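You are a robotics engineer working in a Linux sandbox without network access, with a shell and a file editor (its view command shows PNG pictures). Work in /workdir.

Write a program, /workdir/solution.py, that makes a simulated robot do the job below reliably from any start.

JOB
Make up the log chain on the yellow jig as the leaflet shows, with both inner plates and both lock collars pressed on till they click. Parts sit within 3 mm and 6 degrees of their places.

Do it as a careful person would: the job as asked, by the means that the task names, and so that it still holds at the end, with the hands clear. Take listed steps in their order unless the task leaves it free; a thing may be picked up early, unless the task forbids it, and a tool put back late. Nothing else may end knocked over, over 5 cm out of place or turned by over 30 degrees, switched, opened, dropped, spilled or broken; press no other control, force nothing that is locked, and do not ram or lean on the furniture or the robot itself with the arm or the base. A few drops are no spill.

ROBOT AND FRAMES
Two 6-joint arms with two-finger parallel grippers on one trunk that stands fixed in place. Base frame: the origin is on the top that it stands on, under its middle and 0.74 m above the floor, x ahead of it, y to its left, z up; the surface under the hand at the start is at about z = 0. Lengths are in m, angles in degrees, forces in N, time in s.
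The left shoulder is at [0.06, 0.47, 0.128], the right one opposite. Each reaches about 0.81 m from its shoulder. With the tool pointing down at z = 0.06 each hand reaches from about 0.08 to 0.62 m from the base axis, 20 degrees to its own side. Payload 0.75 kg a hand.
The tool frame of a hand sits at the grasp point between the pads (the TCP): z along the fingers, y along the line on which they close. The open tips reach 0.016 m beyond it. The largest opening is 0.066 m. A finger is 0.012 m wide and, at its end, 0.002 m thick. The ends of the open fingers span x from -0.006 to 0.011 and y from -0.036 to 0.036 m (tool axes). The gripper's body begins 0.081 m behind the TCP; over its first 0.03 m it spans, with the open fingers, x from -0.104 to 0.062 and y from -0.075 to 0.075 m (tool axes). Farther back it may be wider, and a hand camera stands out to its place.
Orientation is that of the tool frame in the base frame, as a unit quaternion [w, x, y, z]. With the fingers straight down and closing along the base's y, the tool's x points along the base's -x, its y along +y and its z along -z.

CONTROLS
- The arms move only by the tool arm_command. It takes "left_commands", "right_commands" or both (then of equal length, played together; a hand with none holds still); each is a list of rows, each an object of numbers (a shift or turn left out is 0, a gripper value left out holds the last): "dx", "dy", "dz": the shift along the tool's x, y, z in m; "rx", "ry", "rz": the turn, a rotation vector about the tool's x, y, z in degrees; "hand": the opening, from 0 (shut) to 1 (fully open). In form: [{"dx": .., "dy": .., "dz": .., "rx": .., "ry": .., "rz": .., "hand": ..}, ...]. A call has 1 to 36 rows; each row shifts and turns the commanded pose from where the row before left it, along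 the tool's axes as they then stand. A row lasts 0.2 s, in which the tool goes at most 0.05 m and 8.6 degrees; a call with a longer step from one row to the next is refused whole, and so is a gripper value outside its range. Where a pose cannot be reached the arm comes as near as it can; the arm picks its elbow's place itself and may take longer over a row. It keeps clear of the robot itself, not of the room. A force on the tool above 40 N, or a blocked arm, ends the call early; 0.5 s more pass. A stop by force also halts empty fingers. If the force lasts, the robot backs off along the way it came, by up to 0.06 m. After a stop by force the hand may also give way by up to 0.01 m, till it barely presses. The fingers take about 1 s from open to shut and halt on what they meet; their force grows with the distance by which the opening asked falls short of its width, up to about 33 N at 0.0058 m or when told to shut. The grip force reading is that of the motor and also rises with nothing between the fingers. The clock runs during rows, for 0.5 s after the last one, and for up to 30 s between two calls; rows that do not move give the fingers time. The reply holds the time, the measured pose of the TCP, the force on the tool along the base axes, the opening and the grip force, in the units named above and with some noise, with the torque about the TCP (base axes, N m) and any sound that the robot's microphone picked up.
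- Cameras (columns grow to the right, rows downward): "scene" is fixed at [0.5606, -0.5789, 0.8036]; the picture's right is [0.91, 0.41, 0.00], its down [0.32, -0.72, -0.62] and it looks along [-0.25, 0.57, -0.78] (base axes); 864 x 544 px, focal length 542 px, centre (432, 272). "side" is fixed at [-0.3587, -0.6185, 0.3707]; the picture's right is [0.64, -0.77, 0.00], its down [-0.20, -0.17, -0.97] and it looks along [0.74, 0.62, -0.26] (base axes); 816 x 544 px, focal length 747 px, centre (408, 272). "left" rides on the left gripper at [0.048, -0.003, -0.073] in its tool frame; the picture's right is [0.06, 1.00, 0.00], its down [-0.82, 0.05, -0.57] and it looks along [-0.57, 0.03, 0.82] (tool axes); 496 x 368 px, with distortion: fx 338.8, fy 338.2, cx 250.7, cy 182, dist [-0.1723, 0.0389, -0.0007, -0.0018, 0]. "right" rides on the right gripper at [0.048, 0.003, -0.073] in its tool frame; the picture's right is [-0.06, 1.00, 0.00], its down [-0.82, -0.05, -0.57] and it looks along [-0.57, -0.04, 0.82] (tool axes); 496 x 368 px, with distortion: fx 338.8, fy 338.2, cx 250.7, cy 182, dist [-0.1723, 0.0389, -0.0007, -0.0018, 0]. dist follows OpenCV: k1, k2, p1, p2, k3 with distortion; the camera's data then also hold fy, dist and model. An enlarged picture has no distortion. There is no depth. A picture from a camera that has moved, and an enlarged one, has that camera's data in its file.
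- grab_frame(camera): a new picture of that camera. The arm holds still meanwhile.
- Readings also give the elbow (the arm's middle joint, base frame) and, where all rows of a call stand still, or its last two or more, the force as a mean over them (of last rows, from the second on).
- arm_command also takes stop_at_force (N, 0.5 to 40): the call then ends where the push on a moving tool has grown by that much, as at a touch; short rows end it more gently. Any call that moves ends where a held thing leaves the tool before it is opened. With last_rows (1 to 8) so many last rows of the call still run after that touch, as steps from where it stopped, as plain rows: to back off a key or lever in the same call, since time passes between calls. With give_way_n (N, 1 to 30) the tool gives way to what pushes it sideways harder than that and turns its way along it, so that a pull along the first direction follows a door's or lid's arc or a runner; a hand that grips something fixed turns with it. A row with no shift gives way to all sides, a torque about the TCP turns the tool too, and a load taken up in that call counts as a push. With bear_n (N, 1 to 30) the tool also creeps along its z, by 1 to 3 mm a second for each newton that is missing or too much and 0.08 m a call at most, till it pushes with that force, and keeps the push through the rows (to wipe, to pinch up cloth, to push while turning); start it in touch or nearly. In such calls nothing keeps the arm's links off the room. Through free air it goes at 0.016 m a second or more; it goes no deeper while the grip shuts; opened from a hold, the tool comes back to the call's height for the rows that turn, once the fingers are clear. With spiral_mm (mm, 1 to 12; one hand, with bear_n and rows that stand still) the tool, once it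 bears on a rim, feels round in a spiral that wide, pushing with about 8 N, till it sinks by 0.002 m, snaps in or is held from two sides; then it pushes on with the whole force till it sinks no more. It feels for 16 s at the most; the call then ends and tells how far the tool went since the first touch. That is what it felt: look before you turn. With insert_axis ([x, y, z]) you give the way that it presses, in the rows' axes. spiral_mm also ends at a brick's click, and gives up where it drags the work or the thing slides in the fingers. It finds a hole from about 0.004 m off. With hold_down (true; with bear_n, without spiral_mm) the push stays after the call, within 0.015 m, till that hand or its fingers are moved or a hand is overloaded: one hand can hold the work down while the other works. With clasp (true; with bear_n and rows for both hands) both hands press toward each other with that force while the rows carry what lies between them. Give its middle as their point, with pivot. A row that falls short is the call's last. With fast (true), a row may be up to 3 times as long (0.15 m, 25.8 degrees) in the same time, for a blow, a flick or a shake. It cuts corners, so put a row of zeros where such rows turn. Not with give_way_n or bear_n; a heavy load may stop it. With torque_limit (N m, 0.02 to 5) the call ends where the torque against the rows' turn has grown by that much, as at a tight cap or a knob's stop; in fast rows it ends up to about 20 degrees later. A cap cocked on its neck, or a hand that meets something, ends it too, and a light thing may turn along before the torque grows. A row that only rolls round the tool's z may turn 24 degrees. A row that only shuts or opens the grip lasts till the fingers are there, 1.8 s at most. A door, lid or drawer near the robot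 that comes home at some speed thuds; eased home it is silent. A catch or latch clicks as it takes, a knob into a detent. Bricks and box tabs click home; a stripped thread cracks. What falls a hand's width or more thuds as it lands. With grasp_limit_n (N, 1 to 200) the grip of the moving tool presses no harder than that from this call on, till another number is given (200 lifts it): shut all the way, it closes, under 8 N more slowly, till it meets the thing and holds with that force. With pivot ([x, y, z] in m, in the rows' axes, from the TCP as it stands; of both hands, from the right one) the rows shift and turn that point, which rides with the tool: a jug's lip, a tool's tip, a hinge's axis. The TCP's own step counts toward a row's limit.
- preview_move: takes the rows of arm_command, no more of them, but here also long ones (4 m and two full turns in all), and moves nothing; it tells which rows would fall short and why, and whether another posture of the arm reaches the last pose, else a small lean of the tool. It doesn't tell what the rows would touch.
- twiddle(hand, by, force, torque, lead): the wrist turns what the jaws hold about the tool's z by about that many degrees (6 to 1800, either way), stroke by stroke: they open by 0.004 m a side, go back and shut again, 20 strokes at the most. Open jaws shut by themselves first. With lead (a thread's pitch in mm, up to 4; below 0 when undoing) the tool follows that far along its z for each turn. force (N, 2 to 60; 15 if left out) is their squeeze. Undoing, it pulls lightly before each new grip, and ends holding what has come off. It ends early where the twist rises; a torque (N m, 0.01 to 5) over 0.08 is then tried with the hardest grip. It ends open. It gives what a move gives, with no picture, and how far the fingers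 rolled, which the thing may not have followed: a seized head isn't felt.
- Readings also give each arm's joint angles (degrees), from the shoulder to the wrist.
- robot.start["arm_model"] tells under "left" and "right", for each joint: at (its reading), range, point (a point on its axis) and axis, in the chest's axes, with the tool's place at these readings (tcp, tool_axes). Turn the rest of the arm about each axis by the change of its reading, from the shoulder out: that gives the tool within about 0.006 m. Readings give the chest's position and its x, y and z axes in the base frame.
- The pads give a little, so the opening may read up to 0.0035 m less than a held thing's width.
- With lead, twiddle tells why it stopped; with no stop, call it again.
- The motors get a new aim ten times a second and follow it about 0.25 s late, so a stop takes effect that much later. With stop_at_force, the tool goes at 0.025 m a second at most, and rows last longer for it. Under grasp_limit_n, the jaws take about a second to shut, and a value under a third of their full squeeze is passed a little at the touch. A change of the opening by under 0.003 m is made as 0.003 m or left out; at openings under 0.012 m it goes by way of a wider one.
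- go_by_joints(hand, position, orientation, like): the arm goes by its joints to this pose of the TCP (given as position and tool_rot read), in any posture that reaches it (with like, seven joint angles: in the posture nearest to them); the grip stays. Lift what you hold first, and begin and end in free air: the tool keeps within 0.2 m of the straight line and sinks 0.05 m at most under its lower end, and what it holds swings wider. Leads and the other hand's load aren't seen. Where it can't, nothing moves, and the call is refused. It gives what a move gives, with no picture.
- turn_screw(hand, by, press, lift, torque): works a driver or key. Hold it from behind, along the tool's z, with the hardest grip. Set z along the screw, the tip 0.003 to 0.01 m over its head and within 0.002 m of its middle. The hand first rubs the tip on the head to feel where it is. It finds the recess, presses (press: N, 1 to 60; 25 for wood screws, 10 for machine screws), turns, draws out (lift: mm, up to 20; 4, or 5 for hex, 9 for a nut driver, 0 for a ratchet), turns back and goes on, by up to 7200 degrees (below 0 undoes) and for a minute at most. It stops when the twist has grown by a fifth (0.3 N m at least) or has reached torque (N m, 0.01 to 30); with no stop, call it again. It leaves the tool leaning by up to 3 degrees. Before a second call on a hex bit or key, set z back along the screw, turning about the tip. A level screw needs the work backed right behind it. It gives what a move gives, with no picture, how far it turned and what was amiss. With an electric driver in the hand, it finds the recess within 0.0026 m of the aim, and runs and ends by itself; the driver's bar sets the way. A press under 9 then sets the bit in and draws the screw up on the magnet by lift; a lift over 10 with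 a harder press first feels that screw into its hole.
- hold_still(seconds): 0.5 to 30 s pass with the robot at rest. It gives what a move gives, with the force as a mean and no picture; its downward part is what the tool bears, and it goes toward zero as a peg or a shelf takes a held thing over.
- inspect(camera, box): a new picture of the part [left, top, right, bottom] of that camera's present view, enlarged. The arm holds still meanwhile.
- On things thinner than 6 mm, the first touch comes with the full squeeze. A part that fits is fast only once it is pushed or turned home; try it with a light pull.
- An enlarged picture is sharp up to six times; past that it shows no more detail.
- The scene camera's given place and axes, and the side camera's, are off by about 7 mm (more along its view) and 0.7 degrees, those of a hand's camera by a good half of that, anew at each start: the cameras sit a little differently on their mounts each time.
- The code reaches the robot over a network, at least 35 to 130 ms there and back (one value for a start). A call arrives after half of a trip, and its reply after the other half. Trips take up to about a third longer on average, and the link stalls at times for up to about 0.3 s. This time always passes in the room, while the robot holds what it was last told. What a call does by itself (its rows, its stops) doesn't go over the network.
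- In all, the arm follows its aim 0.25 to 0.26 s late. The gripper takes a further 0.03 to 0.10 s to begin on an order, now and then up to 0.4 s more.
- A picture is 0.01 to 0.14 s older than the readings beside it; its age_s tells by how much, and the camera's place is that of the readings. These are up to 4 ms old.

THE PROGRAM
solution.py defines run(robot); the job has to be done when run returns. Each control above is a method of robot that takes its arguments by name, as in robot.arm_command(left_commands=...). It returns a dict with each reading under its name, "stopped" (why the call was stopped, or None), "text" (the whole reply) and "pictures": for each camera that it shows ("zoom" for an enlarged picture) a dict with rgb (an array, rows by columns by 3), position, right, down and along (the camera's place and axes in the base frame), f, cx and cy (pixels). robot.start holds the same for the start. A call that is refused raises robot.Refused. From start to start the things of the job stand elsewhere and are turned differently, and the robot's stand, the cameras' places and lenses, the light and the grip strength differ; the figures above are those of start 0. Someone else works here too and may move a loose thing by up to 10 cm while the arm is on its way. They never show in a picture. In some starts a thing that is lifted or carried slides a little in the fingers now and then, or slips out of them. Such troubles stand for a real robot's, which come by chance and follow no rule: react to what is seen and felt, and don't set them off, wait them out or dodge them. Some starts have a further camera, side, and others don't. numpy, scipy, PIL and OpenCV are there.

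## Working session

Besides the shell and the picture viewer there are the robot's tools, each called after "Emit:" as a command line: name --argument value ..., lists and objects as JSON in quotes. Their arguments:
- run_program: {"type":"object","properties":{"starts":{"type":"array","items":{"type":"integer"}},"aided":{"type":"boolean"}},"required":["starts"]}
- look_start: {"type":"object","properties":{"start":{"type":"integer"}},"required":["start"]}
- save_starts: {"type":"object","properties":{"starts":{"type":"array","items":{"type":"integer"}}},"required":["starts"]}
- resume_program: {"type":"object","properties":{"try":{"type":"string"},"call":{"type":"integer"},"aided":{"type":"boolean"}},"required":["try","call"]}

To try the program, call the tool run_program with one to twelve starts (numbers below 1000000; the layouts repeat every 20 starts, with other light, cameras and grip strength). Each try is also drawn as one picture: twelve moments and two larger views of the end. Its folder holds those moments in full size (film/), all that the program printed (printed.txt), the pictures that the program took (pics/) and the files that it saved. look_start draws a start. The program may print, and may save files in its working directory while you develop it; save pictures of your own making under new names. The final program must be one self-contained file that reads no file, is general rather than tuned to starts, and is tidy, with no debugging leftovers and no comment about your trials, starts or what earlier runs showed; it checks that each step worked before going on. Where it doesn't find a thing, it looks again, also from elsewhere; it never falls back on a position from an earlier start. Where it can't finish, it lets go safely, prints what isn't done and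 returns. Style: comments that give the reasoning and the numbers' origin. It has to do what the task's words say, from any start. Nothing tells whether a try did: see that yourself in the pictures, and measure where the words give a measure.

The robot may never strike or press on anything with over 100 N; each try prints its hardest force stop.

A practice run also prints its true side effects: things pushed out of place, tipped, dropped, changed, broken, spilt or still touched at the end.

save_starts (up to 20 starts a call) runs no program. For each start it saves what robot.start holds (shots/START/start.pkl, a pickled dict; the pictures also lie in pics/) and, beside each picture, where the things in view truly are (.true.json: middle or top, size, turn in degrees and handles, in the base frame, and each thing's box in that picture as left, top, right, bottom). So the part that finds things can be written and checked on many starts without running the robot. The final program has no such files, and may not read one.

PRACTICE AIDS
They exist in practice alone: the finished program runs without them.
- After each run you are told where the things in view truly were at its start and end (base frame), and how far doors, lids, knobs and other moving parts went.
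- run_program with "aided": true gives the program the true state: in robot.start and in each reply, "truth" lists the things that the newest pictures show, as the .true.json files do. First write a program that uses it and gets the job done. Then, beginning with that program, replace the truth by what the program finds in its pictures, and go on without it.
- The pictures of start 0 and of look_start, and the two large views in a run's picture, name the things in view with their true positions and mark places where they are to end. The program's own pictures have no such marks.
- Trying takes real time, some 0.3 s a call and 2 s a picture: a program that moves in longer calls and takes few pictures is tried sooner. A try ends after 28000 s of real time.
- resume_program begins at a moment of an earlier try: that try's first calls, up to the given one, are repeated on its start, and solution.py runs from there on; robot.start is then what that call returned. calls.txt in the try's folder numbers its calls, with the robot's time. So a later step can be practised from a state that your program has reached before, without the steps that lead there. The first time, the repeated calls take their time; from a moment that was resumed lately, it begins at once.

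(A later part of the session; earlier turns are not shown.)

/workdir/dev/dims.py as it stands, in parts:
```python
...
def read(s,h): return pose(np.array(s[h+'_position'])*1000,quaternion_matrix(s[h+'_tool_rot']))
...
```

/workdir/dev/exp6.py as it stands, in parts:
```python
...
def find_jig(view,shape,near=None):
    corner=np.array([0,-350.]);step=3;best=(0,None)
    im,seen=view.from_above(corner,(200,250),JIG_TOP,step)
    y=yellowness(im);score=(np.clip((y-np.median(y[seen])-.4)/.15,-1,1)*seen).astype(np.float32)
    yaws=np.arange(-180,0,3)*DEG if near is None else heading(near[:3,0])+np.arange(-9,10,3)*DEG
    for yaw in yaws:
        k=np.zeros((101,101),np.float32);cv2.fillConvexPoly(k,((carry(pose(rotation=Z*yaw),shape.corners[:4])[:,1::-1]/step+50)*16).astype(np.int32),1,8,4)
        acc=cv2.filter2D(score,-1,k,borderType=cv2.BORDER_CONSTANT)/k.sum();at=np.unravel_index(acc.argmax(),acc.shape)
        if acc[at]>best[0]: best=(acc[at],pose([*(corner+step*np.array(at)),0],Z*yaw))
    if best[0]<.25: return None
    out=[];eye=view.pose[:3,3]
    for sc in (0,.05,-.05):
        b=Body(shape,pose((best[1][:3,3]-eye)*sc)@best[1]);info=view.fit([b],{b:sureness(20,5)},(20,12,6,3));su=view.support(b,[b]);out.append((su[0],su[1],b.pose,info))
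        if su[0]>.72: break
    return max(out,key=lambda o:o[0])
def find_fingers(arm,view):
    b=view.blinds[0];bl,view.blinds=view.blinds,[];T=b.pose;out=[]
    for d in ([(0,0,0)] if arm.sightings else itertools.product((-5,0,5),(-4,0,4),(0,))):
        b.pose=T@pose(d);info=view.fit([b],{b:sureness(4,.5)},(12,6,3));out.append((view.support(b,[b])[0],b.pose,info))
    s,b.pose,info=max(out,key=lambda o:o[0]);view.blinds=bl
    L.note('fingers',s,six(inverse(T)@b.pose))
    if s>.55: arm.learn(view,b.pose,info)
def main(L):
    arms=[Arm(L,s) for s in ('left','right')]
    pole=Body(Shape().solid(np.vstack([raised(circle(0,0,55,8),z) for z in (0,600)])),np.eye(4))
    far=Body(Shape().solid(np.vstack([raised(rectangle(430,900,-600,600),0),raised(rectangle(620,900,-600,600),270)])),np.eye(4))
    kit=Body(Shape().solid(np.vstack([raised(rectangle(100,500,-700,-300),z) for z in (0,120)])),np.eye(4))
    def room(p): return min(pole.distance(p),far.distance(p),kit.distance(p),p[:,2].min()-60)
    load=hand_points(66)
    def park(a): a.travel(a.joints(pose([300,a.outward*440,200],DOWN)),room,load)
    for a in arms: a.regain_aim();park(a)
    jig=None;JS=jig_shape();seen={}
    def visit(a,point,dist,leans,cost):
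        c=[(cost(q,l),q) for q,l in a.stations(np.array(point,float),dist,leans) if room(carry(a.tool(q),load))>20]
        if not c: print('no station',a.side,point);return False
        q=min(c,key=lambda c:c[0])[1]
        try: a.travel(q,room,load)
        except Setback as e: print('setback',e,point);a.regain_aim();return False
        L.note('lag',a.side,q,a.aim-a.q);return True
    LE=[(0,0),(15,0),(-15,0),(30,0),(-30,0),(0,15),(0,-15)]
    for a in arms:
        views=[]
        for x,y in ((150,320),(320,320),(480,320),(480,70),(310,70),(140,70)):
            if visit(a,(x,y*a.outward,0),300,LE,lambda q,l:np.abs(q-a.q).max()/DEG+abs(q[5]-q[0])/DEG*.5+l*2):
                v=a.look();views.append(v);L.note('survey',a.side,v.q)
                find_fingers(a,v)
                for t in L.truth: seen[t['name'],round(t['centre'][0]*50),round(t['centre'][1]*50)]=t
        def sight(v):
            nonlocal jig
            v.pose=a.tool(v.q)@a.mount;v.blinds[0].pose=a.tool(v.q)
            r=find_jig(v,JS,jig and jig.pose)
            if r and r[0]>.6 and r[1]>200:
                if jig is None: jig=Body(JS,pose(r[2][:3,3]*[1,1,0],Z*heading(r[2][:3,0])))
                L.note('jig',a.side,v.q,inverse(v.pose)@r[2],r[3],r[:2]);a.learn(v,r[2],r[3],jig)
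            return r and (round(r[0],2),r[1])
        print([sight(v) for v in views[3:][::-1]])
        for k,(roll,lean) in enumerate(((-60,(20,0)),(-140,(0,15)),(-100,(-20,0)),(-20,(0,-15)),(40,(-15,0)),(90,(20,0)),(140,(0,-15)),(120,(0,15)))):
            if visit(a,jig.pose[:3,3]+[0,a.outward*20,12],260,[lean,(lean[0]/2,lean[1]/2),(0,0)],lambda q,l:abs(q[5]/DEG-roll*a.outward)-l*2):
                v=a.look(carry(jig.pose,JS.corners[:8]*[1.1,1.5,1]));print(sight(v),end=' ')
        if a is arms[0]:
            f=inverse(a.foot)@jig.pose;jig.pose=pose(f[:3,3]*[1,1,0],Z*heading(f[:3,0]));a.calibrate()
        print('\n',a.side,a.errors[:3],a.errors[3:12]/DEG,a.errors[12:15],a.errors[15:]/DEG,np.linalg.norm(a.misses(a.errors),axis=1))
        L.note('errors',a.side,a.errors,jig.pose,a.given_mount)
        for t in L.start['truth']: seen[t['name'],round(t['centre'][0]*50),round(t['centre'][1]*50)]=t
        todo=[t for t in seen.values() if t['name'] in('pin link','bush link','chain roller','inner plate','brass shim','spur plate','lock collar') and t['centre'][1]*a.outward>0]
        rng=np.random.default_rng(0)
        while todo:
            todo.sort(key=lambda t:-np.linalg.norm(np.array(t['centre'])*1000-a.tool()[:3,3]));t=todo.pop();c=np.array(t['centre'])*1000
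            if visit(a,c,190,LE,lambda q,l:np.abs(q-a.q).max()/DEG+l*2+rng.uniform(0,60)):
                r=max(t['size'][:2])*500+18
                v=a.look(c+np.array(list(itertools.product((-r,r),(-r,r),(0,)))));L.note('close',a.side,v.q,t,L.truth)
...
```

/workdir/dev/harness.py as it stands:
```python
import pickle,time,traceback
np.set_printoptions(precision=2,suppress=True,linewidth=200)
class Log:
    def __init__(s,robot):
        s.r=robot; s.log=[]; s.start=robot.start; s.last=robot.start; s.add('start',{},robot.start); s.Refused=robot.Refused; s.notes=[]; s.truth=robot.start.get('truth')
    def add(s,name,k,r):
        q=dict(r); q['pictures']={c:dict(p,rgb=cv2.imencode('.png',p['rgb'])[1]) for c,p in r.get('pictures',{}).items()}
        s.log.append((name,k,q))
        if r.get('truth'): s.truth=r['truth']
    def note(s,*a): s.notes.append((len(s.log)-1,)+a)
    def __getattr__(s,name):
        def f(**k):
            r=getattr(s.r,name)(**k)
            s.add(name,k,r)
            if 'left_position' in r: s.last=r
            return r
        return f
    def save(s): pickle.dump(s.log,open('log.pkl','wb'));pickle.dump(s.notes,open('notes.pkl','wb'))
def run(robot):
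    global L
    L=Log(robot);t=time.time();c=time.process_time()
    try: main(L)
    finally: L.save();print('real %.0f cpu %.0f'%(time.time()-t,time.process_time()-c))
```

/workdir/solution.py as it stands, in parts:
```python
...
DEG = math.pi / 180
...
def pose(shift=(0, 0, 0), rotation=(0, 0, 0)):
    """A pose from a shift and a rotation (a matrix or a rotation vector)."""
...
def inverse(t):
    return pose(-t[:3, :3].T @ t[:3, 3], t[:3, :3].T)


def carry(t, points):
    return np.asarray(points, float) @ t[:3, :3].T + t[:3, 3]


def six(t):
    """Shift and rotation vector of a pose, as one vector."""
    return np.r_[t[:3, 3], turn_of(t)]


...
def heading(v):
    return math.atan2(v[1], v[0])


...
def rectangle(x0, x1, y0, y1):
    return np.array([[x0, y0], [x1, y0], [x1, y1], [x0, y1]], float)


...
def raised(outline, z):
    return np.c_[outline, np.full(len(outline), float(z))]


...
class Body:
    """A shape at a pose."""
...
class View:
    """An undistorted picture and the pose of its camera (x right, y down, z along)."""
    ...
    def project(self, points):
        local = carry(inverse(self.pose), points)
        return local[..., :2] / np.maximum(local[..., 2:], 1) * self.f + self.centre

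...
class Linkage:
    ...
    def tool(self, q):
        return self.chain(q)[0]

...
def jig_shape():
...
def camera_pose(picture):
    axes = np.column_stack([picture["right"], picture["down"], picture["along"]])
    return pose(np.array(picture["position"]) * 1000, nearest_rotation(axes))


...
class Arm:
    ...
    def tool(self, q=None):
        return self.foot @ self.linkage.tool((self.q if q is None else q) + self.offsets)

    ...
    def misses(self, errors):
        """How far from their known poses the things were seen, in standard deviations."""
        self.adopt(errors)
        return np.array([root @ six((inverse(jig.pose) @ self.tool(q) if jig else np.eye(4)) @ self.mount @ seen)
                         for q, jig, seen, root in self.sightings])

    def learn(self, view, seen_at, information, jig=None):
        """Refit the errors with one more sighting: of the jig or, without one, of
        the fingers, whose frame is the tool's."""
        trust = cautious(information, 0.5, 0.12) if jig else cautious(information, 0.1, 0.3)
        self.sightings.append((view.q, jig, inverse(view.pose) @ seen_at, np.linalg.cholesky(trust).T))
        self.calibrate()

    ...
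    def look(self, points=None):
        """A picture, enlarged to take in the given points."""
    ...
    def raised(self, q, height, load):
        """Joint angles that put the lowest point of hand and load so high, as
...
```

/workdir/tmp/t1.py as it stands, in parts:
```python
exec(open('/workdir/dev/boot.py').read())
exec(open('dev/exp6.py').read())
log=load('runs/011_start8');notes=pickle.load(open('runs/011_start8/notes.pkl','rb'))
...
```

View /workdir/tmp/o.png

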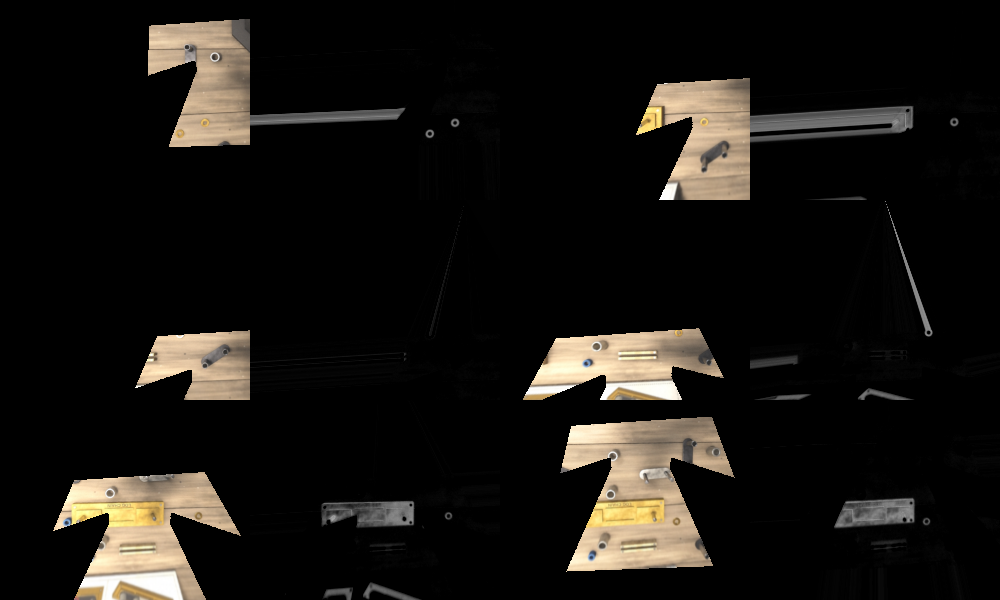

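```bash
cd /workdir && python3 - <<'E'
s=open('dev/exp6.py').read()
s=s.replace("np.median(y[seen])-.4)/.15","np.median(y[seen])-.17)/.1")
a=s.index("    jig=None;JS=jig_shape();seen={}")
b=s.index("    def visit(")
s=s[:a]+'''    JS=jig_shape();seen={}
    pic=L.start['pictures']['scene'];v0=View(pic,camera_pose(pic))
    def scene(x0,x1,y0,y1):
        px=v0.project(np.vstack([raised(rectangle(x0,x1,y0,y1),z) for z in (0,60)]))
        box=np.clip([px.min(0),px.max(0)],0,v0.size).astype(int).ravel().tolist()
        p=L.inspect(camera='scene',box=box)['pictures']['zoom'];L.note('scene',L.truth)
        for t in L.truth: seen[t['name'],round(t['centre'][0]*50),round(t['centre'][1]*50)]=t
        return View(p,camera_pose(p))
    v=scene(150,450,-180,220);r=find_jig(v,JS);print('jig',r[:2],six(r[2]))
    jig=Body(JS,pose(r[2][:3,3]*[1,1,0],Z*heading(r[2][:3,0])))
    for x in ((30,320),(280,570)):
        for y in ((-380,-80),(-120,180),(140,440)): scene(*x,*y)
'''+s[b:]
a=s.index("        views=[]\n")
b=s.index("        print('\\n',a.side")
s=s[:a]+'''        def sight(v):
            find_fingers(a,v)
            v.pose=a.tool(v.q)@a.mount;v.blinds[0].pose=a.tool(v.q)
            r=find_jig(v,JS,jig.pose)
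            if r and r[0]>.55 and r[1]>200:
                L.note('jig',a.side,v.q,inverse(v.pose)@r[2],r[3],r[:2]);a.learn(v,r[2],r[3],jig)
            return r and (round(r[0],2),r[1])
        for k,(roll,lean) in enumerate(((-60,(0,0)),(-100,(-20,0)),(-140,(0,15)),(-60,(20,0)),(-20,(0,-15)),(40,(-15,0)),(90,(20,0)),(140,(0,-15)),(120,(0,15)))):
            if visit(a,jig.pose[:3,3]+[0,a.outward*20,12],260,[lean,(lean[0]/2,lean[1]/2),(0,0)],lambda q,l:abs(q[5]/DEG-roll*a.outward)-l*2):
                v=a.look(carry(jig.pose,JS.corners[:8]*[1.1,1.5,1]) if k>1 else None);L.note('tour',a.side,v.q);print(sight(v),end=' ')
'''+s[b:]
s=s.replace("print('\\n',a.side,a.errors[:3],a.errors[3:12]/DEG,a.errors[12:15],a.errors[15:]/DEG,np.linalg.norm(a.misses(a.errors),axis=1))","print('\\n',a.side,np.linalg.norm(a.misses(a.errors),axis=1).max().round(1))")
s=s.replace("print(sight(v),end=' ')","r=sight(v);print(r and r[0],end=' ')")
open('dev/exp6.py','w').write(s)
E
cat > mk.sh <<'E'
#!/bin/bash
cd /workdir; cat src/*.py dev/harness.py "$@" > solution.py; python3 -c "import solution"; rm -rf __pycache__
E
chmod +x mk.sh; ./mk.sh dev/exp6.py
```

```text
(no output)
```

Emit:
run_program --starts '[8]' --aided true

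```text
start 8: the program ran to its end; ended at 107 s after 77 calls; force stops 0; side effects: none; picture: runs/012_start8/film.png
truly, at the start (base frame, m): pin link middle [0.24, 0.134, 0.029], turned -87.0 degrees; bush link middle [0.18, 0.239, 0.017], turned -1.0 degrees; chain roller middle [0.174, 0.314, 0.013], turned 74.0 degrees; chain roller middle [0.178, 0.011, 0.013], turned -85.0 degrees; brass shim middle [0.4, 0.204, 0.001], turned -30.0 degrees; bush link middle [0.466, 0.311, 0.017], turned 122.0 degrees; chain roller middle [0.434, -0.024, 0.013], turned -76.0 degrees; chain roller middle [0.286, 0.002, 0.013], turned -91.0 degrees; brass shim middle [0.372, 0.279, 0.001], turned 115.0 degrees; spur plate middle [0.447, -0.215, 0.014], turned -93.0 degrees; inner plate middle [0.232, -0.134, 0.002], turned -114.0 degrees; lock collar middle [0.485, -0.062, 0.006], turned -10.0 degrees; inner plate middle [0.355, -0.21, 0.014], turned -90.0 degrees; lock collar middle [0.373, -0.124, 0.006], turned 175.0 degrees; sanding arbor middle [0.305, -0.38, 0.061], turned -90.0 degrees; leaflet middle [0.643, -0.009, 0.133], turned -90.0 degrees
truly, at the end (base frame, m): pin link middle [0.24, 0.134, 0.029], turned -87.0 degrees; bush link middle [0.18, 0.239, 0.017], turned -1.0 degrees; chain roller middle [0.174, 0.314, 0.013], turned 74.0 degrees; chain roller middle [0.178, 0.011, 0.013], turned -85.0 degrees; brass shim middle [0.4, 0.204, 0.001], turned -30.0 degrees; bush link middle [0.466, 0.311, 0.017], turned 122.0 degrees; chain roller middle [0.434, -0.024, 0.013], turned -76.0 degrees; chain roller middle [0.286, 0.002, 0.013], turned -91.0 degrees; brass shim middle [0.372, 0.279, 0.001], turned 115.0 degrees; spur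 plate middle [0.447, -0.215, 0.014], turned -93.0 degrees; inner plate middle [0.232, -0.134, 0.002], turned -114.0 degrees; lock collar middle [0.485, -0.062, 0.006], turned -10.0 degrees; inner plate middle [0.355, -0.21, 0.014], turned -90.0 degrees; lock collar middle [0.373, -0.124, 0.006], turned 175.0 degrees; pilot drill middle [0.305, -0.44, 0.059], turned 90.0 degrees; sanding arbor middle [0.305, -0.38, 0.061], turned -90.0 degrees
jig (0.8469694946182473, 672) [359.05  33.72   1.26   0.02   0.01  -1.57]
0.8 0.82 0.86 0.85 0.84 0.86 0.89 0.86 0.8 
 left 0.8
0.79 0.85 0.86 0.89 0.88 0.87 0.89 0.88 0.8 
 right 1.6
real 159 cpu 5
```

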